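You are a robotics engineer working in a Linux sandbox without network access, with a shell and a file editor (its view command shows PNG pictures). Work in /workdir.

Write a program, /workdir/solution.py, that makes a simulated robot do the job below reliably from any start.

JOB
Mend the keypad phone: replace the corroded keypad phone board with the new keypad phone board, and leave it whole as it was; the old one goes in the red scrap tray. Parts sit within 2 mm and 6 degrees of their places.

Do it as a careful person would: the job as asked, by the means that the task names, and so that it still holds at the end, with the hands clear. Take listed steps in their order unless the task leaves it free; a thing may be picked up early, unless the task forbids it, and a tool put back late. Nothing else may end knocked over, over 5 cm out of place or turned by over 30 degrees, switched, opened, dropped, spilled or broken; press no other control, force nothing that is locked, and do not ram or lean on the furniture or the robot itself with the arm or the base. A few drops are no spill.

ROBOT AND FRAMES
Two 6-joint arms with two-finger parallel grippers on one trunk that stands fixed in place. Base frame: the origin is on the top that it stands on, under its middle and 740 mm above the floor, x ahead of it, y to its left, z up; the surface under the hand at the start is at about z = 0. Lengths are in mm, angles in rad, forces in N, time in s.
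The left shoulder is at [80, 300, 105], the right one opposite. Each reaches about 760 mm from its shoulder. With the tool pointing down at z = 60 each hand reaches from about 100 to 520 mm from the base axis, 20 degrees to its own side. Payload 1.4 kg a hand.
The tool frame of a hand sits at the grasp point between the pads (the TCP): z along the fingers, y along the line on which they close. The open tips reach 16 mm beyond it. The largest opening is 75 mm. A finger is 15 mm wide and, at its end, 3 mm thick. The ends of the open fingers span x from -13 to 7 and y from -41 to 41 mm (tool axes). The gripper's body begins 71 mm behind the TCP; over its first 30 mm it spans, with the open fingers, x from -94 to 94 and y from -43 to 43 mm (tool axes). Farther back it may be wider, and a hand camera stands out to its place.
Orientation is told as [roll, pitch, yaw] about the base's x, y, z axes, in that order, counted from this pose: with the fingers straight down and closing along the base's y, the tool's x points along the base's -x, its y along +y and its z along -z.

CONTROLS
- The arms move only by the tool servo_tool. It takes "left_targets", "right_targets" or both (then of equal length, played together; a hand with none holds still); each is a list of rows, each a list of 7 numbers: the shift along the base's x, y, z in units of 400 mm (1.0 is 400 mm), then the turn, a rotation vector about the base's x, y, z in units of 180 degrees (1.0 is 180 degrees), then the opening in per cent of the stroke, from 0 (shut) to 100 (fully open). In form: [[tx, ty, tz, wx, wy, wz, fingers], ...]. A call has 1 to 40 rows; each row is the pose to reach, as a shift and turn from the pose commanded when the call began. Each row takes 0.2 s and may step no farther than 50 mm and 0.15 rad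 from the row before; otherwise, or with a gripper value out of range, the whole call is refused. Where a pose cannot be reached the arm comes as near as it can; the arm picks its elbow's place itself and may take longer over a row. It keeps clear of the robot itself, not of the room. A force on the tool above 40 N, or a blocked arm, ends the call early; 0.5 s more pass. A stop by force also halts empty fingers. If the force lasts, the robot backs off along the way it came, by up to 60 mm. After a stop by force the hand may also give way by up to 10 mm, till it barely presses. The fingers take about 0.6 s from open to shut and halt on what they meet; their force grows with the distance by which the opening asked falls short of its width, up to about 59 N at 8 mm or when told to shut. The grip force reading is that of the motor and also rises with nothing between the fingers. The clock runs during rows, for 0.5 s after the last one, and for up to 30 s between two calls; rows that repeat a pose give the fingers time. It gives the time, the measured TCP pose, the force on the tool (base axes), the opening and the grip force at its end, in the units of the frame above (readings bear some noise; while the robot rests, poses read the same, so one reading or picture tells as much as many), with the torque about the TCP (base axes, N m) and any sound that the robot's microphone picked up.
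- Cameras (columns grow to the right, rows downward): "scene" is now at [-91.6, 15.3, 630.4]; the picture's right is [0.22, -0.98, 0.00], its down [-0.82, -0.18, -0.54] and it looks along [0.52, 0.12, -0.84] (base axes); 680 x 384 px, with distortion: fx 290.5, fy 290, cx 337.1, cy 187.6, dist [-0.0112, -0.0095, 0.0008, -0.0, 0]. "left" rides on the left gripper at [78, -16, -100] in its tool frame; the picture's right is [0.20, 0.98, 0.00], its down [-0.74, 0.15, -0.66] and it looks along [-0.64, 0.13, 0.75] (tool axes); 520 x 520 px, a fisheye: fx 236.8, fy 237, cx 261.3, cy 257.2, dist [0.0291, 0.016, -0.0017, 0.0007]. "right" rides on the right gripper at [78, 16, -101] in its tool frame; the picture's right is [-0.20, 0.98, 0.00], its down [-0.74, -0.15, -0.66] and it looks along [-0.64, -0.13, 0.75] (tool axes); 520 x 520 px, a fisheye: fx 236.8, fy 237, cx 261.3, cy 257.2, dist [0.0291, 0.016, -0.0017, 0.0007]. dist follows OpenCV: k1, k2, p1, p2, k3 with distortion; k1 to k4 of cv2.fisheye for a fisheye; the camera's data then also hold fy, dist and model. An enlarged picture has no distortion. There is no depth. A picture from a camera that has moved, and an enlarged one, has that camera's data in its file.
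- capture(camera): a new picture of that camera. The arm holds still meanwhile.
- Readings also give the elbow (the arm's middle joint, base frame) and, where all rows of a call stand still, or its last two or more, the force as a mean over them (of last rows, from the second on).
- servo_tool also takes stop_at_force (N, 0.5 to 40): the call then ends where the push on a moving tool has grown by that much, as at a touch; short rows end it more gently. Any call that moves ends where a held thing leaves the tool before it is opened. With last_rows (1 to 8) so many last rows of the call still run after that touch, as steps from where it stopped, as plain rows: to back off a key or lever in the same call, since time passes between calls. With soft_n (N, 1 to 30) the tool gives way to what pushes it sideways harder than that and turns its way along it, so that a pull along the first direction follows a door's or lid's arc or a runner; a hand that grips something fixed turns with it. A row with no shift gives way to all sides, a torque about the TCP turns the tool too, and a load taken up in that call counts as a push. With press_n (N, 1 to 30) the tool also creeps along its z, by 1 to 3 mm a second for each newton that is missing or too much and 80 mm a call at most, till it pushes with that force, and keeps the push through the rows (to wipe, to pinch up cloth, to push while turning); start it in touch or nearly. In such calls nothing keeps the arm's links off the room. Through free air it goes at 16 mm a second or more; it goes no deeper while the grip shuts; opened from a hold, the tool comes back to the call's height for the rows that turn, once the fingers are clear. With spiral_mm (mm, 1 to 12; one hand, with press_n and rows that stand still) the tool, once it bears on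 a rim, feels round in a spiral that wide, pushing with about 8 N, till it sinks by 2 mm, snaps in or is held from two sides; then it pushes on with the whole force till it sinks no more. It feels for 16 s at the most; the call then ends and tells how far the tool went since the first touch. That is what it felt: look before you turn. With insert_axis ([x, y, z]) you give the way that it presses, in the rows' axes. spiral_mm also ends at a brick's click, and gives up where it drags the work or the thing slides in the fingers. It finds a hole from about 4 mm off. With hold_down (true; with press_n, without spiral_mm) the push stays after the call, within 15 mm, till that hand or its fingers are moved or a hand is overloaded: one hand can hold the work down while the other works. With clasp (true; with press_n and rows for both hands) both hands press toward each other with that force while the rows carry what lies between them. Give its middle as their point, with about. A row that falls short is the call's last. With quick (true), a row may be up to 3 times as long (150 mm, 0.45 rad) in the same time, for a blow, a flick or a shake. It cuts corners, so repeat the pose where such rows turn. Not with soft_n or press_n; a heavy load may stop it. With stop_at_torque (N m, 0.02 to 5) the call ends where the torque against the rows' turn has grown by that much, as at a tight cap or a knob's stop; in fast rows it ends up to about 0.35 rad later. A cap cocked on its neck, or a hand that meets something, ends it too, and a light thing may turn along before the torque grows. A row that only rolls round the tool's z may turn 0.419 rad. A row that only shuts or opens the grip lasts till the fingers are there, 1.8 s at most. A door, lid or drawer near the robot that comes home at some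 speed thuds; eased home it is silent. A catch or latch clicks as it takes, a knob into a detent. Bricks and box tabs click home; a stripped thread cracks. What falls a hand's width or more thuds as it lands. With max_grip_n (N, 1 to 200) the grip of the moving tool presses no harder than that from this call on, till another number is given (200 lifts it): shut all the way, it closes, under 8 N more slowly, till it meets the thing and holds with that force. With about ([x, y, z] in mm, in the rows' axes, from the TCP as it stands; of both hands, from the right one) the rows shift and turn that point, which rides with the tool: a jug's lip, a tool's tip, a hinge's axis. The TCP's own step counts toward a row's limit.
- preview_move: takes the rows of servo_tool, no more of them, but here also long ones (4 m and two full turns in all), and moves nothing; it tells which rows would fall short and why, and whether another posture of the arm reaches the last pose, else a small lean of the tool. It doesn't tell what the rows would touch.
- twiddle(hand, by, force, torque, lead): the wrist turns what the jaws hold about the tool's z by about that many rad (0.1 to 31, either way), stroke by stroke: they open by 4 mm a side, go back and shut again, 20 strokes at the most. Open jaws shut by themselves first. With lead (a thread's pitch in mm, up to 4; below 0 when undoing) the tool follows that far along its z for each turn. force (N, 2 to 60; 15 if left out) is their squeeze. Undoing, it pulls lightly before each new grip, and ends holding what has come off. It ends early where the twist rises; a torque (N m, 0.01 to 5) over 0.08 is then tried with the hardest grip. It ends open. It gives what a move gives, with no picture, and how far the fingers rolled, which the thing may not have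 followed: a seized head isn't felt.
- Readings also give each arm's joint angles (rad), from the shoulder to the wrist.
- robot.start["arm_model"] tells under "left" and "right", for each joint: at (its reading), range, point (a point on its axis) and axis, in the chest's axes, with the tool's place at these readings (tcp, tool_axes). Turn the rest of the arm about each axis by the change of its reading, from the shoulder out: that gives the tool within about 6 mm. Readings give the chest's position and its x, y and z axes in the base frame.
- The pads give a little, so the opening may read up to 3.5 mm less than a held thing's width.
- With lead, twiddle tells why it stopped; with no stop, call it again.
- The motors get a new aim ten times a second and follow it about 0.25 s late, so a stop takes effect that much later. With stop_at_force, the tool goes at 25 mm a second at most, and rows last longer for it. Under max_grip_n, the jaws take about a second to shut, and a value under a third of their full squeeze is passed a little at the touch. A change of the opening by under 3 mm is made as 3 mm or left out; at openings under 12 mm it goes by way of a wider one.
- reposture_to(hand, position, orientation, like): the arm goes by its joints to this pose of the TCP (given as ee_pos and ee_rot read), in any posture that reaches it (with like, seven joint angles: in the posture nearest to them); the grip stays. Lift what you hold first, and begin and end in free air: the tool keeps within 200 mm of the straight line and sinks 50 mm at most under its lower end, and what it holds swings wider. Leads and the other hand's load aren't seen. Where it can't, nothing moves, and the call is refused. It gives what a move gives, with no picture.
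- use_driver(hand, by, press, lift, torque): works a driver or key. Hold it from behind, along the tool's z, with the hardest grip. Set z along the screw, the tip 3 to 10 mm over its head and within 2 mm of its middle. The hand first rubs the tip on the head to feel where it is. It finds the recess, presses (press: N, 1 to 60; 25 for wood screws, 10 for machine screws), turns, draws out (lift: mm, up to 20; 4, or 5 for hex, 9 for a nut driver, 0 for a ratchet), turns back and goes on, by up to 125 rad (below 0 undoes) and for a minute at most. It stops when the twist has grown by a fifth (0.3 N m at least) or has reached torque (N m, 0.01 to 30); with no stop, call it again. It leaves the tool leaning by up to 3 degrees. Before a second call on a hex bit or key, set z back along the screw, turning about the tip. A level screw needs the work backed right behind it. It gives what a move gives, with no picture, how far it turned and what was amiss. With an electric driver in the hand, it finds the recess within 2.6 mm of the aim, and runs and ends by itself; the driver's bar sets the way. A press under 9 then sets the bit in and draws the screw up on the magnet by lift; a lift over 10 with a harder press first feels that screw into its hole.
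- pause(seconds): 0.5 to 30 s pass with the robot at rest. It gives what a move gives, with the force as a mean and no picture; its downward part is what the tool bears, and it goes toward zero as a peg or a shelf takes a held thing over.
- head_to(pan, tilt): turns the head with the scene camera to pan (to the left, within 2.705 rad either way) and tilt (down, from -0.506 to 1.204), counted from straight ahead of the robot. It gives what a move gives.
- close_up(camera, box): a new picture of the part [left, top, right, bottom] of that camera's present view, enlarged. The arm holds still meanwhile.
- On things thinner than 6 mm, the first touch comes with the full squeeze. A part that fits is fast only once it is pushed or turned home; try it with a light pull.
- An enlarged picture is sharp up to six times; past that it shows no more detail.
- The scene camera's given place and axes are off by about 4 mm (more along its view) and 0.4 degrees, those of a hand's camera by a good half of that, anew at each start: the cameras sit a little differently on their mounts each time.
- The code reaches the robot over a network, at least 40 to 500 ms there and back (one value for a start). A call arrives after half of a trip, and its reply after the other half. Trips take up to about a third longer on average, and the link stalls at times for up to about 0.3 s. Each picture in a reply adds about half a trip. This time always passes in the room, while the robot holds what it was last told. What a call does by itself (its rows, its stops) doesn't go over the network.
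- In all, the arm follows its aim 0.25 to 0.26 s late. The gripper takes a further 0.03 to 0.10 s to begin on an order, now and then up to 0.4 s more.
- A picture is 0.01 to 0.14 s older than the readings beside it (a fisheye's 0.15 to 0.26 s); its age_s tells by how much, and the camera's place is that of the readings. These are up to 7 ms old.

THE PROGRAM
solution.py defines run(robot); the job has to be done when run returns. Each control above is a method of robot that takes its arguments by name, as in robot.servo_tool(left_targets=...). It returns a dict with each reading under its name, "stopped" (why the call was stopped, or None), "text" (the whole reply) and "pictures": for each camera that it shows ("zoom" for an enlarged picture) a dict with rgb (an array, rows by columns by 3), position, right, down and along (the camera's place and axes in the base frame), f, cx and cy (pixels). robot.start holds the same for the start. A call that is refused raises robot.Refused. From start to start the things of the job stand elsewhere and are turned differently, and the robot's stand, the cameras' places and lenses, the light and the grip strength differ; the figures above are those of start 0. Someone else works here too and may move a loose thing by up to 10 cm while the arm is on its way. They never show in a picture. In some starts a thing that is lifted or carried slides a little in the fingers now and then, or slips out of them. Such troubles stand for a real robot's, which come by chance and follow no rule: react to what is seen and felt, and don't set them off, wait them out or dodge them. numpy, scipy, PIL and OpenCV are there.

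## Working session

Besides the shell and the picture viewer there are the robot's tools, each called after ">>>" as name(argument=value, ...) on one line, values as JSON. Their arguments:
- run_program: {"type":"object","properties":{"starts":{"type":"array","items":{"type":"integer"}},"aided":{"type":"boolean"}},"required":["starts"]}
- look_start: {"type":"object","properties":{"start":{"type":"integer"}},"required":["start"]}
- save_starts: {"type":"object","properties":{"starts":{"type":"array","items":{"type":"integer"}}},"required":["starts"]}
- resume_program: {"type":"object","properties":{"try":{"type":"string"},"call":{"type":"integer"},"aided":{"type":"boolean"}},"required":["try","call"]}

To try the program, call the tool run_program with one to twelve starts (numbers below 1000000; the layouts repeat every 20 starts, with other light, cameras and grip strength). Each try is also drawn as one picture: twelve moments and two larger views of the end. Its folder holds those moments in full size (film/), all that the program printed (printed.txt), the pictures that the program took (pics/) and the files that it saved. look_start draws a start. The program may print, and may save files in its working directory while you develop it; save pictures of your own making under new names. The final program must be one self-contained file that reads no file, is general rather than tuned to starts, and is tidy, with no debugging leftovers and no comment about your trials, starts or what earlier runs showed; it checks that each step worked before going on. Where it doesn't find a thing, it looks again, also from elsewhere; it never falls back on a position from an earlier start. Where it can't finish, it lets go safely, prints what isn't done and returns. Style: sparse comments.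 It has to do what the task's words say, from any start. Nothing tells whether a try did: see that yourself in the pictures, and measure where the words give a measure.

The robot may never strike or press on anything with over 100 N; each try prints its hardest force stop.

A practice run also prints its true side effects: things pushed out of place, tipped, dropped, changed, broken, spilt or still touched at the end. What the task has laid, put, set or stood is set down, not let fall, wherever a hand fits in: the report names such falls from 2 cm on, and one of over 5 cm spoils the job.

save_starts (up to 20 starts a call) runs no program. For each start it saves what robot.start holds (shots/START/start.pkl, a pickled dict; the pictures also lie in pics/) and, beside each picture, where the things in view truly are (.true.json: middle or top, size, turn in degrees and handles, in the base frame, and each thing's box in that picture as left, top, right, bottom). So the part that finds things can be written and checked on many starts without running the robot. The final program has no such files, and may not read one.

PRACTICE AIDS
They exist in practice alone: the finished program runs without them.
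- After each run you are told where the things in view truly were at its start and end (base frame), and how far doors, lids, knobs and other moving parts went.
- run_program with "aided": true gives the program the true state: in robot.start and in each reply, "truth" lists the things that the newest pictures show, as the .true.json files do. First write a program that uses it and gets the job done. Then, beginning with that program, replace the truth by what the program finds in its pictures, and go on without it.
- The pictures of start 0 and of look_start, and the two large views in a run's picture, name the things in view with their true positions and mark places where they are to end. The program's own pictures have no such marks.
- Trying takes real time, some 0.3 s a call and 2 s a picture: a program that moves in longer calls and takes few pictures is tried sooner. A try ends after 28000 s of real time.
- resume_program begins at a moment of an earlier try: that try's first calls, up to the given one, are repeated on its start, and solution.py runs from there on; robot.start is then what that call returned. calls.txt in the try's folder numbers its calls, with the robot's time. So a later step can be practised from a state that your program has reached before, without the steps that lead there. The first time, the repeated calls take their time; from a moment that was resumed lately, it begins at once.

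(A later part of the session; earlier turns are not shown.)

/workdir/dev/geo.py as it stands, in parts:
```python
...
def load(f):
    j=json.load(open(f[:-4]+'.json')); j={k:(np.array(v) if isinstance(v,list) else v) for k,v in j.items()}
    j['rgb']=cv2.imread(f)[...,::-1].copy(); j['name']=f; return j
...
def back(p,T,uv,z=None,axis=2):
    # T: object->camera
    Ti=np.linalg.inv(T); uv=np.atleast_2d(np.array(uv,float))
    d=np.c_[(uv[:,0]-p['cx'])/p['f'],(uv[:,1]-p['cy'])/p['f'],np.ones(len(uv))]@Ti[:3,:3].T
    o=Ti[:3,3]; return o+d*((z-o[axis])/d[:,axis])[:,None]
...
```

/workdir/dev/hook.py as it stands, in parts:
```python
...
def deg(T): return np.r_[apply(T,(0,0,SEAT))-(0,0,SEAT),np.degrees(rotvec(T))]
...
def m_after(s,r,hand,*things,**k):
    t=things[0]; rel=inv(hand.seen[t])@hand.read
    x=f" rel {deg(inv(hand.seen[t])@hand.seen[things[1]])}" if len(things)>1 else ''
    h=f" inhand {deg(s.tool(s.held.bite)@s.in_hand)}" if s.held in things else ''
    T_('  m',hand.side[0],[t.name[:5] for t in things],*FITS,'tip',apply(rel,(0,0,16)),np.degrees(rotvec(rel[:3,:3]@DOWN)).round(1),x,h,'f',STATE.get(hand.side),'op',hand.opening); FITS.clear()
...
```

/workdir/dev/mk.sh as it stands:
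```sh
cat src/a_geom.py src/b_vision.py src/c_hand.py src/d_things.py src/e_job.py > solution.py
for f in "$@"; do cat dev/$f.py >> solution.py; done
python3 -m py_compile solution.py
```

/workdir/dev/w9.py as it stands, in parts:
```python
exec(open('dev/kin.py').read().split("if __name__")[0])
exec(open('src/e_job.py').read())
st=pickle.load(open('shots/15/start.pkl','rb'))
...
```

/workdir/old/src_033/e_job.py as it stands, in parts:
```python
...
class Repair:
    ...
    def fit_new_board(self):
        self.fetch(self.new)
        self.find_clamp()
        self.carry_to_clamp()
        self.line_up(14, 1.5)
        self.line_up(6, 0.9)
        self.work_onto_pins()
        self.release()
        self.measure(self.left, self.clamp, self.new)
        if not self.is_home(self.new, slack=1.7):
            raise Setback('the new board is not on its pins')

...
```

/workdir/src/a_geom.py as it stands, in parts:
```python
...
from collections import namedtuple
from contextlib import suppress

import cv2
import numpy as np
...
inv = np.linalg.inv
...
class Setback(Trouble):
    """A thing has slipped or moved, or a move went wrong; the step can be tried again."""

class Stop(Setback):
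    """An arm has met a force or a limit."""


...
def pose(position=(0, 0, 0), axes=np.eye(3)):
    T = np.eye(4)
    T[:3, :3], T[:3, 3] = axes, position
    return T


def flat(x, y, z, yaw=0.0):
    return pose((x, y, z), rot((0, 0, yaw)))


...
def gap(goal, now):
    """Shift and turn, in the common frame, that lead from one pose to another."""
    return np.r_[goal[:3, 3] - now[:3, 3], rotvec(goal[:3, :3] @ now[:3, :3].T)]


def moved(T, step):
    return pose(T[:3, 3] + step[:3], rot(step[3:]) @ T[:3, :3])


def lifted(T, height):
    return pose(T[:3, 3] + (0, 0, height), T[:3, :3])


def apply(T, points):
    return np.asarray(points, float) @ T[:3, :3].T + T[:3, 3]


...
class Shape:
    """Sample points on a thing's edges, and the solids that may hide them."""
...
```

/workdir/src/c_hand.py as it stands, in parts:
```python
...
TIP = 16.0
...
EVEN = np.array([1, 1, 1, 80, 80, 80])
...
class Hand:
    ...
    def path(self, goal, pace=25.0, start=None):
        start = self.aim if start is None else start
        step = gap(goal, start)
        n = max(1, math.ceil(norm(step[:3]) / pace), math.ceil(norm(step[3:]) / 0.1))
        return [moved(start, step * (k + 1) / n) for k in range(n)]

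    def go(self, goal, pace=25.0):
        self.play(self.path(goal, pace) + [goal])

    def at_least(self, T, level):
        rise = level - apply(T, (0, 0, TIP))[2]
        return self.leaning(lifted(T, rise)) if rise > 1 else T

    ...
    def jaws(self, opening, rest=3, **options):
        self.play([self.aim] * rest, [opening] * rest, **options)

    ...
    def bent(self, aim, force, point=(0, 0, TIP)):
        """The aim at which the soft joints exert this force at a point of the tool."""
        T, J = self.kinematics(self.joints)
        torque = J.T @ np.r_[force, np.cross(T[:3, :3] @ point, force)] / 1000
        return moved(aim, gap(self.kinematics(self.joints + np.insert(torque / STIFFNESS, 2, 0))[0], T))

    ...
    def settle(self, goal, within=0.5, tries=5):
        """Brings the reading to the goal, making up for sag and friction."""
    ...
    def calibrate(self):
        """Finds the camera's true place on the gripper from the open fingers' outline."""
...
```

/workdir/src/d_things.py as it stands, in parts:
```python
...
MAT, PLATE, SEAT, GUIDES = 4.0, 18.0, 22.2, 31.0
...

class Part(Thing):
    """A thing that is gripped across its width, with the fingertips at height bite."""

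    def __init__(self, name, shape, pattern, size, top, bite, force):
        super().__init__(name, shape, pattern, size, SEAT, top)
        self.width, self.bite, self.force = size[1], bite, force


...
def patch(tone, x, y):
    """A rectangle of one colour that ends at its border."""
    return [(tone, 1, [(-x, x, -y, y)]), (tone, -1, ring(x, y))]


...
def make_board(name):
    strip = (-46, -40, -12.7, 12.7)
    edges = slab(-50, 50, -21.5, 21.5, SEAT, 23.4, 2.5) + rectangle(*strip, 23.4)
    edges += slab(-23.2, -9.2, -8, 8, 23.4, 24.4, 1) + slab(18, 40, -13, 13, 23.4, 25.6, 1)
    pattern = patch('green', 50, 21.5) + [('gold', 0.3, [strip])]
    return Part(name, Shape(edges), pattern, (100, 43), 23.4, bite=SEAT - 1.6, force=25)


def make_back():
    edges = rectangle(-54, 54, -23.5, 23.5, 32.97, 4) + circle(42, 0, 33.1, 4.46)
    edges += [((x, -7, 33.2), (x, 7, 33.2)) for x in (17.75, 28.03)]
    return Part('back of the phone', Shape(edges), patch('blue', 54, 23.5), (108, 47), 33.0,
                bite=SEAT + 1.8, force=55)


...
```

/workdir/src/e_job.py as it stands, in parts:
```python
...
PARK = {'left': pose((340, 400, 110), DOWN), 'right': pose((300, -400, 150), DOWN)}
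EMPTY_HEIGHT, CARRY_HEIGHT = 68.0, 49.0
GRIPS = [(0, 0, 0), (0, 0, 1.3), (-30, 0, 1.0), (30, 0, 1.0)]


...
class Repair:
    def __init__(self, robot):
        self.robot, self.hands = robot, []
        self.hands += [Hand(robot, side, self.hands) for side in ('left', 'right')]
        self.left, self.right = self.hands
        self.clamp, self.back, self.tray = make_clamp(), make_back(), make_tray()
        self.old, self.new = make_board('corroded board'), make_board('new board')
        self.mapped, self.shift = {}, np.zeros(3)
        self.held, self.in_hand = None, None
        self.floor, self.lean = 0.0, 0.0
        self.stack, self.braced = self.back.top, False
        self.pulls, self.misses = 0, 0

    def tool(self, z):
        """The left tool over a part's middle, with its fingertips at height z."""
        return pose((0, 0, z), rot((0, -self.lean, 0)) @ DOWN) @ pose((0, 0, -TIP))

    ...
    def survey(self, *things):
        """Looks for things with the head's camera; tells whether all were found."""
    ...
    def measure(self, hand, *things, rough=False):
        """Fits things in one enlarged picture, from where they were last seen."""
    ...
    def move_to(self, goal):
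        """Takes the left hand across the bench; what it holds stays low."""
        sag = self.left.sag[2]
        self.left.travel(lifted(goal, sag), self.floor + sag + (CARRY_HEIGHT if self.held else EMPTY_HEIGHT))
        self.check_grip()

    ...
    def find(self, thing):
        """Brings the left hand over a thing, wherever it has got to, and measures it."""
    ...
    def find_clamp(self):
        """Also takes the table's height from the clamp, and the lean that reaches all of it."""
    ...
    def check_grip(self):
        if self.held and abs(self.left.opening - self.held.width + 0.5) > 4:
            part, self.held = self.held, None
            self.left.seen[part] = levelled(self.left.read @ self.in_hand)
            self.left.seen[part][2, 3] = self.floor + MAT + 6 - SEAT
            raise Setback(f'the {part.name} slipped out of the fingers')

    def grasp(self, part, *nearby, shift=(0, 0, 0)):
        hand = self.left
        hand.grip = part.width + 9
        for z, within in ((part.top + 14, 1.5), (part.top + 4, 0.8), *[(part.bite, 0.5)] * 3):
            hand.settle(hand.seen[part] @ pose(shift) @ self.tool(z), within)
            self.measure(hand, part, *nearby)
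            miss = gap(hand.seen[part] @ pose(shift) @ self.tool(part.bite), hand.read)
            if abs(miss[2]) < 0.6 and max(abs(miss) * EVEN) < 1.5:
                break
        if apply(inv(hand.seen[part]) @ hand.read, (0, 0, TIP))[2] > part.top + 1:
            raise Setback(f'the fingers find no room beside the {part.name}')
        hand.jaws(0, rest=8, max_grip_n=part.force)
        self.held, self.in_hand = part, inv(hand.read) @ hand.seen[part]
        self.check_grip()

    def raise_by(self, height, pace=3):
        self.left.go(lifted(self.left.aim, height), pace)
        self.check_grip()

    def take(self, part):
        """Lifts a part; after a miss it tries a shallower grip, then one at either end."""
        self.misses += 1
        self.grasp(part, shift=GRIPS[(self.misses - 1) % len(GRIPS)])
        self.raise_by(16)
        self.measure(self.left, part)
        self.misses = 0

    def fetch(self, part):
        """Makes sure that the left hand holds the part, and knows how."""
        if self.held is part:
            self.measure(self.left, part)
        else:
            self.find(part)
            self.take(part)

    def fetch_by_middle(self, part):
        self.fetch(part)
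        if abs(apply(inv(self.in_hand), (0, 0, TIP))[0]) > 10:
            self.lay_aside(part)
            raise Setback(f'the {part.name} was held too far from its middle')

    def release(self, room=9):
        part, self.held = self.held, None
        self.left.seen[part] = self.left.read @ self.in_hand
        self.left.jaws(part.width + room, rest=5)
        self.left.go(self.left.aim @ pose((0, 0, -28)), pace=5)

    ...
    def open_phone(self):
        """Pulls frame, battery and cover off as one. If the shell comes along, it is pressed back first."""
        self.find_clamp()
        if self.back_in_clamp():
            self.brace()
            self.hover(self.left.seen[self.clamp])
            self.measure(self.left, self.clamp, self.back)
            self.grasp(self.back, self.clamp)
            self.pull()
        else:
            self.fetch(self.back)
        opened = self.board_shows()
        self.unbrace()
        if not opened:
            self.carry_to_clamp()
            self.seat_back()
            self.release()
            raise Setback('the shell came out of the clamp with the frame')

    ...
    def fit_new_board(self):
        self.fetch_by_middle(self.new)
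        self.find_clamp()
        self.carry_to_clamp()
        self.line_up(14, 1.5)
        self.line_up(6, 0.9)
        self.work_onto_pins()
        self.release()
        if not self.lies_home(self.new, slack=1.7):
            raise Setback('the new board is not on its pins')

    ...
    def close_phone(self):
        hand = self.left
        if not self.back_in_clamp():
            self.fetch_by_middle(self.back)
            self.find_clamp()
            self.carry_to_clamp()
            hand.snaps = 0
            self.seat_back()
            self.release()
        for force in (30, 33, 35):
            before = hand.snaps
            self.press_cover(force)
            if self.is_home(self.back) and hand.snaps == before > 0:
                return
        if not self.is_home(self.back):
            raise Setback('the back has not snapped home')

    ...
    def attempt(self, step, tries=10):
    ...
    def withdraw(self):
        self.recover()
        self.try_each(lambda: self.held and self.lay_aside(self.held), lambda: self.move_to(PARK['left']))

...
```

```bash
cd /workdir; cp -r src old/src_035; python3 - <<'E'
import re
p='src/d_things.py'; s=open(p).read()
s=s.replace('''class Part(Thing):
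    """A thing that is gripped across its width, with the fingertips at height bite."""

    def __init__(self, name, shape, pattern, size, top, bite, force):
        super().__init__(name, shape, pattern, size, SEAT, top)
        self.width, self.bite, self.force = size[1], bite, force
''','''# Where along a part the fingers close, on what width, and with their tips at what height.
Grip = namedtuple('Grip', 'x width z')


class Part(Thing):
    """A thing that is picked up; its grips are listed in the order in which they are tried."""

    def __init__(self, name, shape, pattern, size, top, force, grips):
        super().__init__(name, shape, pattern, size, SEAT, top)
        self.force, self.grips = force, grips
''')
s=s.replace('''    return Part(name, Shape(edges), pattern, (100, 43), 23.4, bite=SEAT - 1.6, force=25)''',
'''    by_edges, by_shield = Grip(0, 43, SEAT - 1.6), Grip(29, 26, 23.2)
    return Part(name, Shape(edges), pattern, (100, 43), 23.4, 25, [by_edges, by_shield, Grip(0, 43, SEAT - 0.3)])''')
s=s.replace('''    return Part('back of the phone', Shape(edges), patch('blue', 54, 23.5), (108, 47), 33.0,
                bite=SEAT + 1.8, force=55)''','''    grips = [Grip(0, 47, SEAT + 1.8), Grip(0, 47, SEAT + 3.1), Grip(-30, 47, SEAT + 2.8), Grip(30, 47, SEAT + 2.8)]
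    return Part('back of the phone', Shape(edges), patch('blue', 54, 23.5), (108, 47), 33.0, 55, grips)''')
open(p,'w').write(s)
p='src/e_job.py'; s=open(p).read()
s=s.replace("GRIPS = [(0, 0, 0), (0, 0, 1.3), (-30, 0, 1.0), (30, 0, 1.0)]\n","")
s=s.replace("self.held, self.in_hand = None, None","self.held, self.grip, self.in_hand = None, None, None")
s=s.replace("abs(self.left.opening - self.held.width + 0.5) > 4","abs(self.left.opening - self.grip.width + 0.5) > 4")
a=s.index("    def grasp(self"); b=s.index("    def raise_by")
s=s[:a]+'''    def grasp(self, part, grip, *nearby):
        hand, along = self.left, pose((grip.x, 0, 0))
        hand.grip = grip.width + 9
        for z, within in ((part.top + 14, 1.5), (part.top + 4, 0.8), *[(grip.z, 0.5)] * 3):
            hand.settle(hand.seen[part] @ along @ self.tool(z), within)
            self.measure(hand, part, *nearby)
            if apply(inv(hand.seen[part]) @ hand.read, (0, 0, TIP))[2] > z + 4:
                raise Setback(f'the fingers find no room beside the {part.name}')
            miss = gap(hand.seen[part] @ along @ self.tool(grip.z), hand.read)
            if abs(miss[2]) < 0.6 and max(abs(miss) * EVEN) < 1.5:
                break
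        hand.jaws(0, rest=8, max_grip_n=part.force)
        self.held, self.grip, self.in_hand = part, grip, inv(hand.read) @ hand.seen[part]
        self.check_grip()

'''+s[b:]
s=s.replace("self.grasp(part, shift=GRIPS[(self.misses - 1) % len(GRIPS)])","self.grasp(part, part.grips[(self.misses - 1) % len(part.grips)])")
s=s.replace("self.left.jaws(part.width + room, rest=5)","self.left.jaws(self.grip.width + room, rest=5)")
s=s.replace("self.grasp(self.back, self.clamp)","self.grasp(self.back, self.back.grips[0], self.clamp)")
s=s.replace("self.fetch_by_middle(self.new)","self.fetch(self.new)")
open(p,'w').write(s)
p='dev/hook.py'; s=open(p).read()
s=s.replace("deg(s.tool(s.held.bite)@s.in_hand)","deg(pose((s.grip.x,0,0))@s.tool(s.grip.z)@s.in_hand)")
open(p,'w').write(s)
E
cat > dev/res.py <<'E'

# resume support: rebuild what robot.start holds at a true start
ST0=pickle.load(open('/workdir/shots/%d/start.pkl'%LAYOUT,'rb')) if os.path.exists('/workdir/shots') else None
E
python3 - <<'E'
import pickle
st=pickle.load(open('/workdir/shots/2/start.pkl','rb')); print(st.keys()); print(st['arm_model']['left'])
E
```

```text
dict_keys(['stopped', 'text', 'time_s', 'left_ee_pos', 'left_ee_rot', 'left_wrist_force', 'left_moment', 'left_opening', 'left_gripper_force', 'left_joint angles', 'left_elbow', 'right_ee_pos', 'right_ee_rot', 'right_wrist_force', 'right_moment', 'right_opening', 'right_gripper_force', 'right_joint angles', 'right_elbow', 'chest position', 'chest axes', 'head pan, tilt', 'pictures', 'arm_model'])
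{'at': [0.00716, 0.44942, 0.0, 1.34111, 1.37898, 1.56713, 0.00838], 'range': [[-2.58309, 3.01942], [-1.53589, 2.05949], [0.0, 0.0], [0.03491, 3.05433], [-1.53589, 1.53589], [0.03491, 3.10669], [-2.05949, 2.05949]], 'point': [[60.0, 300.0, -40.9], [80.0, 299.8, 0.0], [80.0, 299.8, 0.0], [194.7, 299.0, 237.8], [446.9, 297.2, 243.0], [484.3, 297.0, 167.9], [443.8, 297.1, 133.8]], 'axis': [[0.0, 0.0, -1.0], [0.0071, 1.0, 0.0], [0.0, 0.0, 0.0], [0.0071, 1.0, 0.0], [0.0071, 1.0, 0.0], [0.9996, -0.0071, -0.0278], [0.0279, 0.0035, 0.9996]], 'slides': [False, False, False, False, False, False, False], 'tcp': [396.2, 296.6, 4.0], 'tool_axes': [[-0.9996, -0.0013, 0.0279], [-0.0014, 1.0, -0.0035], [-0.0279, -0.0035, -0.9996]]}
```

```bash
cd /workdir; python3 - <<'E'
p='src/e_job.py'; s=open(p).read()
s=s.replace('''            self.measure(hand, part, *nearby)
            if apply(inv(hand.seen[part]) @ hand.read, (0, 0, TIP))[2] > z + 4:
                raise Setback(f'the fingers find no room beside the {part.name}')
''','''            if apply(inv(hand.seen[part]) @ hand.read, (0, 0, TIP))[2] > max(z + 3, part.top - 3):
                raise Setback(f'the fingers find no room beside the {part.name}')
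            self.measure(hand, part, *nearby)
''')
open(p,'w').write(s)
import pickle
st=pickle.load(open('/workdir/shots/2/start.pkl','rb'))
open('dev/res.py','w').write('''

# resume support: rebuild what robot.start holds at a true start
ARM=%r
def resumed(robot):
    st=dict(robot.start); st['arm_model']=st.get('arm_model',ARM)
    st['pictures']={c:robot.capture(camera=c)['pictures'][c] for c in ('left','right')}
    robot.start=st
    return robot
''' % st['arm_model'])
E
cat > dev/x6.py <<'E'

def _run(robot):
    print(list(robot.start.keys())[-4:])
    r=Repair(resumed(robot)); L=r.left
    L.go(lifted(L.aim,30)); L.jaws(75); r.right.calibrate(); L.calibrate()
    r.move_to(PARK['left']); r.survey(r.clamp,r.tray); r.stack=r.old.top; r.find_clamp()
    L.seen[r.old]=flat(348,-112,-14); r.survey(r.new); r.misses=1
    r.attempt(r.fit_new_board,3)
    r.survey(r.back); r.attempt(r.close_phone,3); r.withdraw()
E
sh dev/mk.sh hook res x6
```

```text
(no output)
```

>>> resume_program(try="035_start202", call=228, aided=true)

```text
start 202: the program ran to its end; ended at 845 s after 133 calls; force stops 0; side effects: none; picture: runs/036_start202/film.png
truly, at the start (base frame, mm): phone clamp middle [387.0, 91.0, 18.0], turned -115.0 degrees; new keypad phone board middle [328.0, 335.0, 15.0], turned -89.0 degrees; blue front shell middle [387.0, 91.0, 22.0], turned -115.0 degrees; black middle frame middle [387.0, 91.0, 26.0], turned -115.0 degrees; blue battery cover middle [387.0, 91.0, 31.0], turned -115.0 degrees; red scrap tray inside top [337.0, -105.0, 8.0], turned -89.0 degrees; water damage lesson board middle [351.0, 166.0, 7.0], turned -89.0 degrees; red scrap tray middle [337.0, -105.0, 14.0], turned -89.0 degrees; leaflet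 middle [635.0, 150.0, 133.0], turned -90.0 degrees
truly, at the end (base frame, mm): phone clamp middle [388.0, 91.0, 18.0], turned -115.0 degrees; new keypad phone board middle [388.0, 91.0, 24.0], turned -115.0 degrees; blue front shell middle [388.0, 91.0, 22.0], turned -115.0 degrees; black middle frame middle [388.0, 91.0, 26.0], turned -115.0 degrees; blue battery cover middle [388.0, 91.0, 31.0], turned -115.0 degrees; corroded keypad phone board middle [334.0, -103.0, 10.0], turned -89.0 degrees; red scrap tray inside top [337.0, -105.0, 8.0], turned -89.0 degrees; water damage lesson board middle [351.0, 166.0, 7.0], turned -89.0 degrees; red scrap tray middle [337.0, -105.0, 14.0], turned -89.0 degrees; leaflet middle [635.0, 150.0, 133.0], turned -90.0 degrees
['head pan, tilt', 'truth', 'pictures', 'arm_model']
```

```bash
cd /workdir; cut -c1-230 runs/036_start202/trace.txt | head -90
```

```text
[5 542s] calib right False 0.60/96 [  77.94   16.28 -102.1 ]
[6 542s] calib left True 0.99/159 [ 79.33 -15.03 -99.66]
[7 548s]   travel l [339. 399. 111.] miss [ 0.9  0.7 -0.9] [-0.2  0.5  0.1] calls 1
[9 548s] survey [('phone clamp', array([398.,  88.]), -25), ('scrap tray', array([548., 396.]), 0)] True
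[9 548s] > find phone clamp
[10 553s]   travel l [397.  86.  89.] miss [ 1.   1.5 -4.7] [0.5 0.5 0.4] calls 1
[11 553s]   glance left phone clamp True [388.  92.   0.] -25 [0.67, 0.95, 1.19, 1.26, 1.2, 0.86, 0.6, 0.45, 0.36]
[12 553s]   m l ['phone'] 0.94/651 tip [10.62 -1.86 71.57] [ 0.4 -2.1 -1.2]   f [ 0.1 -0.1  0.5] op 75.0
[12 553s]   lean 4 floor 1.4
[14 553s] survey [('new board', array([424., 158.]), -25)] True
[14 553s] > fit_new_board
[14 553s] > fetch new board
[14 553s] > find new board
[15 558s]   travel l [413. 162.  85.] miss [-1.6  0.9  0.6] [-0.2  0.1 -0. ] calls 1
[16 558s]   glance left new board True [412.31 160.37 -11.81] -25 [0.77, 0.89, 0.97, 0.95, 0.91, 0.86, 0.8, 0.75, 0.69]
[17 558s]   m l ['new b'] 0.88/271 0.88/271 0.64/198 tip [-3.46 -1.62 86.41] [ 1.8 -6.   0.8]   f [ 1.1 -0.4  0.2] op 75.0
[17 558s] > grasp new board 
[20 572s]   m l ['new b'] 0.95/272 tip [27.69 -0.52 37.76] [ 0.  -4.1  0.1]   f [-2.6  0.9 -0.2] op 35.0
[22 576s]   m l ['new b'] 0.95/265 tip [29.    0.25 26.88] [ 0.4 -4.1  0.1]   f [-0.6 -0.6 -1.5] op 35.0
[28 595s]   m l ['new b'] 0.95/261 tip [29.52  0.07 23.97] [-0.3 -4.2 -0.1]   f [-1.2  1.4  0.4] op 35.0
[34 615s]   m l ['new b'] 0.93/259 tip [30.73  0.24 23.83] [ 0.  -4.1 -0.1]   f [-3.7  3.1 -0.8] op 35.0
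[40 634s]   m l ['new b'] 0.95/263 tip [29.1   0.13 23.84] [ 0.  -4.3 -0.1]   f [-0.3  0.1  0.2] op 35.0
[42 639s]   raise (16,) [-1.47 -1.2  -1.07] [-1.  -0.2 -0.2]
[43 639s]   m l ['new b'] 0.94/240 tip [29.05 -0.09 23.83] [ 0.2 -4.  -0.6]   inhand [-0.05 -0.23 -0.63 -0.25 -0.01  0.61] f [-1.  -0.2 -0.2] op 25.0
[43 639s] > find phone clamp
[44 642s]   travel l [414. 156.  66.] miss [ 0.1  1.1 -2.5] [0.5 0.2 0.4] calls 1
[45 642s]   glance left phone clamp True [386.31  92.37   1.39] -25 [0.66, 0.89, 1.17, 1.27, 1.19, 0.77, 0.5, 0.37, 0.37]
[46 642s]   m l ['phone'] 0.93/550 tip [-2.57 68.54 49.93] [ 0.5 -5.7 -0.4]   f [ 2.5 -0.5  0. ] op 25.0
[46 642s]   lean 4 floor 1.0
[46 642s] > carry_to_clamp
[47 646s]   travel l [416.  79.  67.] miss [-1.   0.7 -3.4] [0.5 0.8 0.2] calls 1
[49 646s]   m l ['phone', 'new b'] 0.89/226 0.91/231 0.94/478 tip [31.77 -0.54 50.23] [ 0.  -5.1 -0.8]  rel [ 2.65 -0.37 26.09 -0.62 -0.89 -0.09]  inhand [-0.15 -0.22 -0.38 -0.67  0.21  0.67] f [-2.5  2.1 -0.2] op 25.0
[49 646s] > line_up 14 1.5
[52 651s]   m l ['phone', 'new b'] 0.84/211 0.83/209 0.94/239 0.99/511 tip [29.75 -0.18 37.83] [ 0.7 -4.3 -1. ]  rel [ 0.67  0.12 13.95  0.26 -0.21 -0.33]  inhand [-0.1  -0.19 -0.53 -0.44  0.08  0.6 ] f [ 0.8 -0.8  0.1] op 25.0
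[52 651s] > line_up 6 0.9
[59 671s]   m l ['phone', 'new b'] 0.80/203 0.78/199 0.93/238 0.98/504 tip [29.66 -1.25 28.75] [ 0.5 -4.  -0.7]  rel [ 0.57 -1.02  4.93 -0.26  0.01 -0.15]  inhand [-0.09 -0.11 -0.59 -0.8   0.05  0.49] f [-0.7 -0.1 -0.4] op 25.0
[66 692s]   m l ['phone', 'new b'] 0.88/221 0.94/240 0.98/500 tip [27.96 -0.55 28.21] [ 0.9 -3.8 -0.7]  rel [-1.15 -0.26  4.98  0.17  0.95 -0.23]  inhand [-0.11 -0.09 -0.14 -0.73  0.73  0.48] f [-0.3  0.7 -0.2] op 25.0
[70 700s]   m l ['phone', 'new b'] 0.84/213 0.84/213 0.94/238 0.98/514 tip [29.46  0.87 29.65] [ 0.9 -4.9 -0.3]  rel [0.39 0.97 6.   0.16 0.16 0.16]  inhand [-0.09 -0.08  0.02 -0.7   1.09  0.47] f [-0.9  1.2 -0.8] op 25.0
[73 706s]   m l ['phone', 'new b'] 0.86/216 0.95/242 0.99/528 tip [29.63  0.47 30.03] [ 0.7 -5.3 -0.6]  rel [ 0.55  0.7   6.22  0.07 -0.16 -0.13]  inhand [-0.11 -0.08  0.03 -0.7   1.1   0.45] f [ 0.7 -0.3  0.1] op 25.0
[73 706s] > work_onto_pins
[76 713s]   m l ['phone', 'new b'] 0.88/221 0.96/245 0.97/501 tip [29.44 -0.49 23.84] [ 0.6 -5.  -0.5]  rel [ 0.35 -0.36  0.34 -0.36  0.49 -0.12]  inhand [-0.11 -0.11  0.18 -1.01  1.44  0.35] f [ 0.1  0.7 -0.1] op 25.0
[76 713s] > release
[80 718s]   m l ['phone', 'new b'] 0.99/586 0.87/260 0.95/287 tip [26.81 -0.84 47.82] [ 0.8 -5.  -0.5]  rel [ 0.3  -0.28 -0.83 -0.19  0.36 -0.19]  f [-0.3  0.3 -0.9] op 35.0
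[82 718s] survey [('back of the phone', array([270., 216.]), 0)] True
[82 718s] > close_phone
[82 718s] > fetch back of the phone
[82 718s] > find back of the phone
[83 724s]   travel l [257. 216.  88.] miss [ 0.3  4.2 -4. ] [0.3 0.6 0.7] calls 1
[84 724s]   glance left back of the phone True [260.31 220.37 -11.87] 0 [0.71, 0.84, 0.91, 0.92, 0.85, 0.78, 0.72, 0.66, 0.6]
[85 724s]   m l ['back '] 0.96/193 0.86/180 tip [-7.65 -6.75 89.42] [ 0.5 -5.8 -0.8]   f [-0.1  0.2  0.9] op 35.0
[85 724s] > grasp back of the phone 
[88 733s]   m l ['back '] 0.93/199 tip [-1.34  2.02 46.3 ] [-0.2 -3.8  0.2]   f [-0.2  0.6 -0.2] op 56.0
[92 745s]   m l ['back '] 0.93/200 tip [-0.13 -1.22 36.51] [ 0.1 -4.2 -0.1]   f [ 0.  -0.6 -0.8] op 56.0
[95 753s]   m l ['back '] 1.00/214 tip [-0.57  0.29 24.38] [-0.6 -4.6  0.2]   f [ 0.2  0.  -0.7] op 56.0
[97 758s]   raise (16,) [ 0.39  0.16 -0.56] [ 0.1 -1.2 -1.9]
[98 758s]   m l ['back '] 1.00/151 tip [-0.44 -0.13 24.3 ] [-0.6 -4.6  0. ]   inhand [ 0.42  0.15 -0.31  0.59  0.59  0.01] f [ 0.1 -1.2 -1.9] op 46.6
[98 758s] > find phone clamp
[99 762s]   travel l [415. 160.  66.] miss [ 0.  -2.5 -3.4] [ 0.2  0.5 -0.2] calls 1
[100 762s]   glance left phone clamp True [385.34  92.76   2.3 ] -25 [0.73, 0.97, 1.17, 1.16, 1.01, 0.63, 0.46, 0.36, 0.37]
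[101 762s]   m l ['phone'] 0.98/529 tip [-3.39 72.51 50.42] [ 0.9 -6.   0.2]   f [-2.6  0.6 -0.5] op 46.6
[101 762s]   lean 4 floor 0.9
[101 762s] > carry_to_clamp
[102 766s]   travel l [388.  92.  67.] miss [ 0.7  0.3 -1.9] [0.1 0.6 0.3] calls 1
[103 766s]   m l ['phone', 'back '] 0.97/145 0.98/425 tip [ 0.38 -1.9  49.8 ] [-0.5 -5.2 -0.3]  rel [ 0.74 -1.79 25.57  0.07 -0.58 -0.32]  inhand [ 0.32  0.12 -0.24  0.58  0.63 -0.01] f [-2.5  0.6 -2. ] op 46.6
[103 766s] > seat_back
[103 766s] > line_up 19 1.5
[105 770s]   m l ['phone', 'back '] 0.97/147 0.99/431 tip [-0.18  0.29 44.23] [-0.8 -4.7 -0.2]  rel [ 0.17  0.41 19.99 -0.36 -0.06 -0.2 ]  inhand [ 0.33  0.15 -0.24  0.47  0.64 -0.  ] f [ 2.8 -1.7  1.5] op 46.6
[105 770s] > line_up 12.5 1.0
[108 778s]   m l ['phone', 'back '] 0.97/147 0.99/432 tip [-0.88 -1.37 36.97] [-0.4 -4.5 -0. ]  rel [-0.56 -1.26 12.74  0.05  0.15 -0.02]  inhand [ 0.31  0.13 -0.23  0.48  0.63  0.  ] f [ 0.5 -0.2 -0.1] op 46.6
[110 782s]   m l ['phone', 'back '] 0.97/145 1.00/426 tip [-1.21 -0.86 37.57] [-0.5 -4.6  0.1]  rel [-0.88 -0.74 13.35 -0.04  0.05  0.06]  inhand [ 0.31  0.14 -0.22  0.49  0.63 -0.  ] f [ 0.3  0.9 -0.1] op 46.6
[115 798s]   m l ['phone', 'back '] 0.97/145 1.00/443 tip [-0.37  0.41 36.97] [-0.4 -4.7  0.1]  rel [-0.02  0.48 12.74 -0.04 -0.11  0.09]  inhand [ 0.32  0.09 -0.24  0.41  0.63 -0.03] f [-1.3  0.9 -0.3] op 46.6
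[117 807s]   m l ['phone', 'back '] 0.97/147 1.00/479 tip [-0.23 -0.09 25.36] [-0.6 -4.6  0.1]  rel [-0.97 -0.06  1.63 -0.35 -0.49  0.03]  inhand [-0.76  0.04  0.28  0.22  0.15 -0.05] f [0.6 0.5 5.5] op 46.6
[118 810s] HEARD snap
[119 812s] pressed 28 1 [-4.7  2.  -0.9]
[119 812s] > release
[121 816s] > press_cover 30
[127 834s] pressed 30 1 [ 4.5 -2.8  2.1]
[128 836s]   raise (22,) [-0.51  2.04  0.21] [-0.5 -0.2 -0.2]
[130 838s]   m l ['phone', 'back '] 0.96/583 1.00/214 tip [ 1.91 -0.86 52.52] [ 0.1 -3.9 -0.1]  rel [-0.7  -0.15  0.54 -0.57 -0.53  0.02]  f [ 0.1  0.6 -0.6] op 59.8
[130 838s] > withdraw
[130 838s] > recover
[132 841s] > unbrace
[133 845s]   travel l [340. 400. 110.] miss [ 0.4  0.1 -2.5] [-0.3  0.8  0.2] calls 1
```

```bash
cd /workdir; python3 - <<'E'
p='src/d_things.py'; s=open(p).read()
s=s.replace('''    """A thing that is picked up; its grips are listed in the order in which they are tried."""''','''    """A thing that is picked up; after a miss or a slip it is taken by the next of its grips."""''')
s=s.replace("        self.force, self.grips = force, grips\n","        self.force, self.grips = force, cycle(grips)\n")
s=s.replace("[by_edges, by_shield, Grip(0, 43, SEAT - 0.3)]","[by_edges, by_shield, by_shield]")
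s=s.replace("    grips = [Grip(0, 47, SEAT + 1.8), Grip(0, 47, SEAT + 3.1), Grip(-30, 47, SEAT + 2.8), Grip(30, 47, SEAT + 2.8)]\n","    grips = [BY_FRAME, BY_FRAME._replace(z=SEAT + 3.1)]\n")
s=s.replace("Grip = namedtuple('Grip', 'x width z')\n","Grip = namedtuple('Grip', 'x width z')\nBY_FRAME, BY_EDGES, BY_SHIELD = Grip(0, 47, SEAT + 1.8), Grip(0, 43, SEAT - 1.6), Grip(29, 26, 23.2)\n")
s=s.replace("    by_edges, by_shield = Grip(0, 43, SEAT - 1.6), Grip(29, 26, 23.2)\n","").replace("[by_edges, by_shield, by_shield]","[BY_EDGES, BY_SHIELD, BY_SHIELD]")
open(p,'w').write(s)
p='src/a_geom.py'; s=open(p).read()
s=s.replace("from contextlib import suppress\n","from contextlib import suppress\nfrom itertools import cycle\n")
s=s.replace('''class Stop(Setback):''','''class NoRoom(Setback):
    """A finger has landed on something beside the part that it was to take."""


class Stop(Setback):''')
open(p,'w').write(s)
p='src/e_job.py'; s=open(p).read()
s=s.replace("raise Setback(f'the fingers find no room","raise NoRoom(f'the fingers find no room")
s=s.replace("self.back.grips[0]","BY_FRAME")
s=s.replace("self.pulls, self.misses = 0, 0","self.pulls = 0")
a=s.index("    def take(self"); b=s.index("    def fetch(self")
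s=s[:a]+'''    def drag_clear(self, part, force=6):
        """Slides a part sideways under the fingertips, away from the clamp."""
        hand, T = self.left, self.left.seen[part]
        away = T[:3, 1] * np.sign((T - hand.seen[self.clamp])[:3, 3] @ T[:3, 1])
        hand.go(hand.at_least(hand.aim, hand.read[2, 3]), pace=5)
        hand.jaws(20)
        hand.settle(T @ self.tool(part.top + 4), 1.5)
        touch = moved(hand.aim, gap(T @ self.tool(part.top), hand.read))
        there = pose(25 * away) @ touch
        for goal in (hand.bent(touch, (0, 0, -force)), hand.bent(there, (0, 0, -force)), lifted(there, 20)):
            hand.go(goal, pace=3)

    def take(self, part):
        try:
            self.grasp(part, next(part.grips))
        except NoRoom:
            if part is self.back:
                self.drag_clear(part)
            raise
        self.raise_by(16)
        self.measure(self.left, part)

'''+s[b:]
a=s.index("    def fetch_by_middle"); b=s.index("    def release(self")
s=s[:a]+s[b:]
s=s.replace("self.fetch_by_middle(self.back)","self.fetch(self.back)")
open(p,'w').write(s)
E
cat > dev/x6.py <<'E'

def _run(robot):
    r=Repair(resumed(robot)); L=r.left
    L.go(lifted(L.aim,30)); L.jaws(75); L.calibrate()
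    r.move_to(PARK['left']); r.survey(r.clamp,r.back); r.stack=r.old.top; r.find_clamp()
    for f in (3,6,10):
        r.find(r.back); a=L.seen[r.back].copy(); L.settle(a@r.tool(47),1.5); r.measure(L,r.back); a=L.seen[r.back].copy()
        r.drag_clear(r.back,f); r.find(r.back); print(f,deg(inv(a)@L.seen[r.back]).round(1))
E
sh dev/mk.sh hook res x6
```

```text
(no output)
```

>>> resume_program(try="035_start202", call=228)

```text
start 202: the program ran to its end; ended at 640 s after 54 calls; force stops 0; side effects: none; picture: runs/037_start202/film.png
truly, at the start (base frame, mm): phone clamp middle [387.0, 91.0, 18.0], turned -115.0 degrees; new keypad phone board middle [328.0, 335.0, 15.0], turned -89.0 degrees; blue front shell middle [387.0, 91.0, 22.0], turned -115.0 degrees; black middle frame middle [387.0, 91.0, 26.0], turned -115.0 degrees; blue battery cover middle [387.0, 91.0, 31.0], turned -115.0 degrees; red scrap tray inside top [337.0, -105.0, 8.0], turned -89.0 degrees; water damage lesson board middle [351.0, 166.0, 7.0], turned -89.0 degrees; red scrap tray middle [337.0, -105.0, 14.0], turned -89.0 degrees; leaflet middle [635.0, 150.0, 133.0], turned -90.0 degrees
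truly, at the end (base frame, mm): phone clamp middle [388.0, 91.0, 18.0], turned -115.0 degrees; small display module middle [412.0, 80.0, 21.0], turned -115.0 degrees; rubber key sheet middle [365.0, 102.0, 21.0], turned -114.0 degrees; new keypad phone board middle [416.0, 159.0, 6.0], turned -117.0 degrees; blue front shell middle [388.0, 91.0, 22.0], turned -115.0 degrees; black middle frame middle [269.0, 239.0, 8.0], turned -84.0 degrees; blue battery cover middle [269.0, 239.0, 13.0], turned -84.0 degrees; corroded keypad phone board middle [334.0, -103.0, 10.0], turned -89.0 degrees; red scrap tray inside top [337.0, -105.0, 8.0], turned -89.0 degrees; water damage lesson board middle [351.0, 166.0, 7.0], turned -89.0 degrees; red scrap tray middle [337.0, -105.0, 14.0], turned -89.0 degrees; leaflet middle [635.0, 150.0, 133.0], turned -90.0 degrees
3 [-1.1  1.9  0.5 -0.8  0.   0.1]
6 [-1.2  3.4  0.5 -0.5  0.2 -1.8]
10 [ 1.6 12.8 -0.2  0.6 -0.2  8.4]
```

```bash
cd /workdir; cut -c1-200 runs/037_start202/trace.txt | tail -32; sed -i 's/there = pose(25 \* away)/there = pose(35 * away)/' src/e_job.py; sed -i 's/for f in (3,6,10)/for f in (12,16)/' dev/x6.py; sh dev/mk.sh hook res x6
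```

```text
[8 546s] > find phone clamp
[9 552s]   travel l [397.  87.  90.] miss [ 0.8  1.1 -5.6] [0.4 0.5 0.3] calls 1
[10 552s]   glance left phone clamp True [386.  92.   0.] -25 [0.66, 0.93, 1.17, 1.24, 1.19, 0.87, 0.6, 0.45, 0.36]
[11 552s]   m l ['phone'] 0.95/653 tip [10.88 -1.61 72.48] [ 0.5 -2.  -1.1]   f [-0.8  0.9 -0.1] op 75.0
[11 552s]   lean 4 floor 1.4
[11 552s] > find back of the phone
[12 556s]   travel l [258. 218.  90.] miss [-0.5  3.1 -4.1] [0.1 0.4 0.6] calls 1
[13 556s]   glance left back of the phone True [260.13 220.7  -11.86] 0 [0.72, 0.85, 0.9, 0.92, 0.85, 0.79, 0.72, 0.66, 0.6]
[14 556s]   m l ['back '] 0.92/196 0.86/184 tip [-4.15 -5.76 90.87] [ 1.1 -4.2 -0.6]   f [ 0.6 -1.2  0.1] op 75.0
[17 566s]   m l ['back '] 0.93/198 tip [-3.97  1.36 48.51] [-0.7 -5.5 -0.1]   f [ 0.3 -0.2  0.3] op 75.0
[23 582s] > find back of the phone
[24 585s]   travel l [262. 221.  86.] miss [ 2.   0.1 -3.9] [0.1 0.  0.3] calls 1
[25 585s]   glance left back of the phone True [262.98 222.89 -18.06] 0 [0.67, 0.73, 0.84, 0.91, 0.89, 0.83, 0.76, 0.7, 0.64]
[26 585s]   m l ['back '] 0.96/188 0.85/167 tip [-2.71 -3.85 87.87] [ 1.3 -5.2 -0.5]   f [-0.4  0.9 -0.6] op 20.0
[26 585s] > find back of the phone
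[27 588s]   travel l [263. 221.  86.] miss [ 0.   1.1 -3.9] [0.1 0.  0.4] calls 1
[28 588s]   glance left back of the phone True [263.86 224.5  -17.64] 0 [0.67, 0.75, 0.85, 0.89, 0.89, 0.82, 0.76, 0.7, 0.64]
[29 588s]   m l ['back '] 0.96/188 0.85/168 tip [-2.37 -3.96 87.85] [ 1.2 -5.3 -0.5]   f [-0.6 -0.2 -0.3] op 20.0
[31 594s]   m l ['back '] 0.94/148 tip [-1.74  0.41 47.21] [-0.5 -4.   0.1]   f [ 0.4  0.8 -0.1] op 20.0
[37 609s] > find back of the phone
[38 611s]   travel l [262. 222.  86.] miss [ 1.2  0.6 -3. ] [0.3 0.  0.5] calls 1
[39 611s]   glance left back of the phone True [262.85 226.54 -17.75] 0 [0.67, 0.73, 0.83, 0.89, 0.87, 0.82, 0.76, 0.7, 0.64]
[40 611s]   m l ['back '] 0.96/188 0.85/166 tip [-1.9 -6.3 87.1] [ 1.3 -5.4  1.2]   f [-1.  -0.1 -0.2] op 20.0
[40 611s] > find back of the phone
[41 615s]   travel l [263. 224.  87.] miss [-0.8  2.  -3.7] [0.3 0.4 0.1] calls 1
[42 615s]   glance left back of the phone True [263.6  227.69 -17.32] 0 [0.67, 0.75, 0.85, 0.89, 0.87, 0.82, 0.76, 0.7, 0.64]
[43 615s]   m l ['back '] 1.00/197 0.85/168 tip [-2.67 -4.17 88.86] [ 0.  -6.3 -0.3]   f [ 1.2 -0.4  0.7] op 20.0
[45 621s]   m l ['back '] 0.95/147 tip [-0.22  1.2  45.81] [ 0.8 -3.2  0.1]   f [ 0.2  0.  -0.4] op 20.0
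[51 636s] > find back of the phone
[52 638s]   travel l [262. 224.  84.] miss [ 1.4  1.9 -2. ] [-0.  -0.3  0.1] calls 1
[53 638s]   glance left back of the phone True [264.73 237.89 -17.67] 5 [0.66, 0.73, 0.83, 0.88, 0.87, 0.81, 0.75, 0.69, 0.63]
[54 638s]   m l ['back '] 0.95/185 0.86/173 tip [ -6.99 -14.81  86.35] [ 0.1 -4.9 -8.5]   f [-1.4  1.1 -0.2] op 20.0
```

>>> resume_program(try="035_start202", call=228)

```text
start 202: the program ran to its end; ended at 618 s after 40 calls; force stops 0; side effects: none; picture: runs/038_start202/film.png
truly, at the start (base frame, mm): phone clamp middle [387.0, 91.0, 18.0], turned -115.0 degrees; new keypad phone board middle [328.0, 335.0, 15.0], turned -89.0 degrees; blue front shell middle [387.0, 91.0, 22.0], turned -115.0 degrees; black middle frame middle [387.0, 91.0, 26.0], turned -115.0 degrees; blue battery cover middle [387.0, 91.0, 31.0], turned -115.0 degrees; red scrap tray inside top [337.0, -105.0, 8.0], turned -89.0 degrees; water damage lesson board middle [351.0, 166.0, 7.0], turned -89.0 degrees; red scrap tray middle [337.0, -105.0, 14.0], turned -89.0 degrees; leaflet middle [635.0, 150.0, 133.0], turned -90.0 degrees
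truly, at the end (base frame, mm): phone clamp middle [388.0, 91.0, 18.0], turned -115.0 degrees; small display module middle [412.0, 80.0, 21.0], turned -115.0 degrees; rubber key sheet middle [365.0, 102.0, 21.0], turned -114.0 degrees; new keypad phone board middle [416.0, 159.0, 6.0], turned -117.0 degrees; blue front shell middle [388.0, 91.0, 22.0], turned -115.0 degrees; black middle frame middle [270.0, 257.0, 8.0], turned -76.0 degrees; blue battery cover middle [270.0, 257.0, 13.0], turned -76.0 degrees; corroded keypad phone board middle [334.0, -103.0, 10.0], turned -89.0 degrees; red scrap tray inside top [337.0, -105.0, 8.0], turned -89.0 degrees; water damage lesson board middle [351.0, 166.0, 7.0], turned -89.0 degrees; red scrap tray middle [337.0, -105.0, 14.0], turned -89.0 degrees; leaflet middle [635.0, 150.0, 133.0], turned -90.0 degrees
12 [ 1.2 20.   0.5 -0.3 -0.   7.1]
16 [ 2.2 15.5 -0.5  0.9  0.5  7.6]
```

```bash
cd /workdir; sed -i 's/def drag_clear(self, part, force=6)/def drag_clear(self, part, force=12)/' src/e_job.py; for d in runs/033*; do echo $d; cat $d/printed.txt | cut -c1-150; done; for d in runs/035*; do echo $d; cat $d/printed.txt | cut -c1-150 | head -5; done
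```

```text
runs/033_start10
G 17p F[-3,0,-15] M[-1,25,4] j[41,-19,35,-6,-9,1] S 0.4 sn 1
g 15p 16p F[6,-1,-13] M[9,-8,-5] j[-32,1,28,-1,5,-1] S -0.2 sn 2
H 20p F[0,-5,-18] M[-14,8,10] j[-7,28,37,3,-1,0] F -0.4 sn 1
h 15pp F[-2,4,-14] M[15,-1,5] j[7,-30,37,-10,-4,-1] F 0.0 sn 1
C 17p F[5,-4,-13] M[1,33,-1] j[14,-13,38,-5,-6,0] F -0.3 sn 1
G 12p 20p F[-5,0,-18] M[10,28,-3] j[45,-22,49,-7,-12,1] F 0.6 sn 2
g 9p 18p F[5,-1,-16] M[17,-14,-3] j[-34,-1,34,-2,6,-1] S -0.6 sn 2
H 13p 21pp F[0,-6,-17] M[-16,10,10] j[-8,28,37,3,-1,0] F 0.2 sn 2
h 17p 18p F[1,4,-16] M[28,7,-5] j[6,-33,41,-9,-3,-1] F -0.5 sn 2
G 16p F[-4,1,-15] M[5,32,2] j[37,-17,42,-7,-10,1] F -0.0 sn 1
runs/033_start114
G 17p F[-4,0,-16] M[-1,22,5] j[47,-16,53,-5,-14,0] F -0.3 sn 1
g 17pp F[4,0,-15] M[3,-15,-3] j[-31,2,29,-2,5,0] F 0.0 sn 1
H 20p F[2,-5,-16] M[-21,6,14] j[1,27,48,3,-5,1] F -3.6 sn 1
h 15p F[-2,4,-14] M[17,-1,0] j[11,-33,47,-8,-6,-1] F -0.1 sn 1
C 14p 19p F[-6,3,-18] M[-2,9,4] j[20,-11,53,-4,-9,0] F 0.0 the back has not gone between the guides
G 15p 18p F[-7,1,-17] M[-2,25,5] j[56,-14,60,-5,-17,1] F 0.2 sn 2
g 18p F[4,-1,-16] M[5,-20,-2] j[-41,2,42,-2,5,-1] F 0.2 sn 1
H 20p F[-1,-5,-17] M[-11,7,18] j[-2,29,47,4,-4,1] F -0.0 sn 1
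h 16p F[-1,5,-13] M[21,-30,2] j[10,-34,47,-9,-6,-1] F 0.1 the back has not gone between the guides
G 16p 18p F[-4,0,-14] M[-3,27,-4] j[49,-16,51,-5,-14,1] F 0.1 sn 2
runs/033_start4
G 14p F[-3,0,-12] M[-1,21,0] j[4,-2,11,0,-1,0] S 0.1 sn 1
g 9p F[2,-1,-7] M[14,-21,1] j[-5,-3,9,-1,1,0] F 0.5 sn 1
H 21p F[1,-6,-17] M[-36,3,10] j[-12,29,32,4,2,0] F 0.1 sn 1
h 17p F[1,5,-14] M[2,6,1] j[1,-19,19,-5,0,0] F -0.5 sn 1
C 15p F[0,0,-13] M[11,26,5] j[6,-17,30,-5,-2,0] F -0.1 sn 1
G 17p F[-3,0,-14] M[0,30,3] j[27,-22,28,-5,-6,1] F 0.3 sn 2
g 12p 17p F[5,-1,-13] M[-1,-16,1] j[-31,-15,37,-6,7,-2] F -0.4 sn 2
H 20p F[0,-6,-15] M[-23,4,1] j[-9,24,24,4,2,0] F -0.4 sn 1
h 6p 20p F[0,8,-16] M[5,-7,-4] j[3,-40,44,-10,-1,-1] F 0.1 sn 2
G 16p F[-3,0,-13] M[0,30,9] j[24,-19,29,-6,-5,1] F -0.3 sn 1
runs/033_start7
G 17p F[-5,-1,-15] M[2,21,2] j[52,11,38,2,-13,-1] S 0.2 sn 1
g 20p F[6,1,-16] M[-4,-23,9] j[-46,-5,36,0,7,1] F -0.4 sn 1
H 20p F[-3,-6,-19] M[-14,-8,2] j[15,38,49,9,-7,2] F 0.2 sn 1
h 15p F[0,4,-12] M[18,11,0] j[0,-19,23,-5,-3,0] F 0.1 sn 1
C 18p F[-1,0,-15] M[7,12,0] j[21,6,38,1,-8,0] F 0.3 sn 1
G 18p F[-5,0,-15] M[10,12,-3] j[50,11,41,3,-13,-1] F 0.4 sn 2
g 20pp F[5,0,-17] M[-2,-23,5] j[-47,-5,36,0,7,0] F -0.0 sn 2
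H 20pp F[2,-5,-16] M[-21,5,9] j[8,32,37,8,-5,1] F 0.2 sn 1
h 15p F[1,5,-12] M[20,10,-2] j[-3,-18,17,-4,-1,0] F 0.1 sn 1
G 16p F[-3,0,-14] M[8,23,-2] j[45,11,35,3,-12,0] F 0.3 sn 1
runs/035_start114
20F The phone is mended.
runs/035_start117
17S the shell came out of the clamp with the frame; trying again
17F The phone is mended.
runs/035_start200
13S the shell came out of the clamp with the frame; trying again
6S the shell came out of the clamp with the frame; trying again
12F The phone is mended.
runs/035_start201
17F STOP 153 stopped in row 7 (left hand): the held thing left the tool; the commanded pose is now the 
a move of the left arm was cut short; trying again
STOP 226 stopped in row 6 (left hand): the held thing left the tool; the commanded pose is now the 
a move of the left arm was cut short; trying again
The phone is mended.
runs/035_start202
10STOP 57 stopped in row 4 (left hand): the held thing left the tool; the commanded pose is now the 
a move of the left arm was cut short; trying again
S the shell came out of the clamp with the frame; trying again
12F STOP 197 stopped in row 5 (left hand): the held thing left the tool; the commanded pose is now the 
a move of the left arm was cut short; trying again
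runs/035_start204
14F The phone is mended.
runs/035_start207
16F The phone is mended.
runs/035_start215
15F The phone is mended.
```

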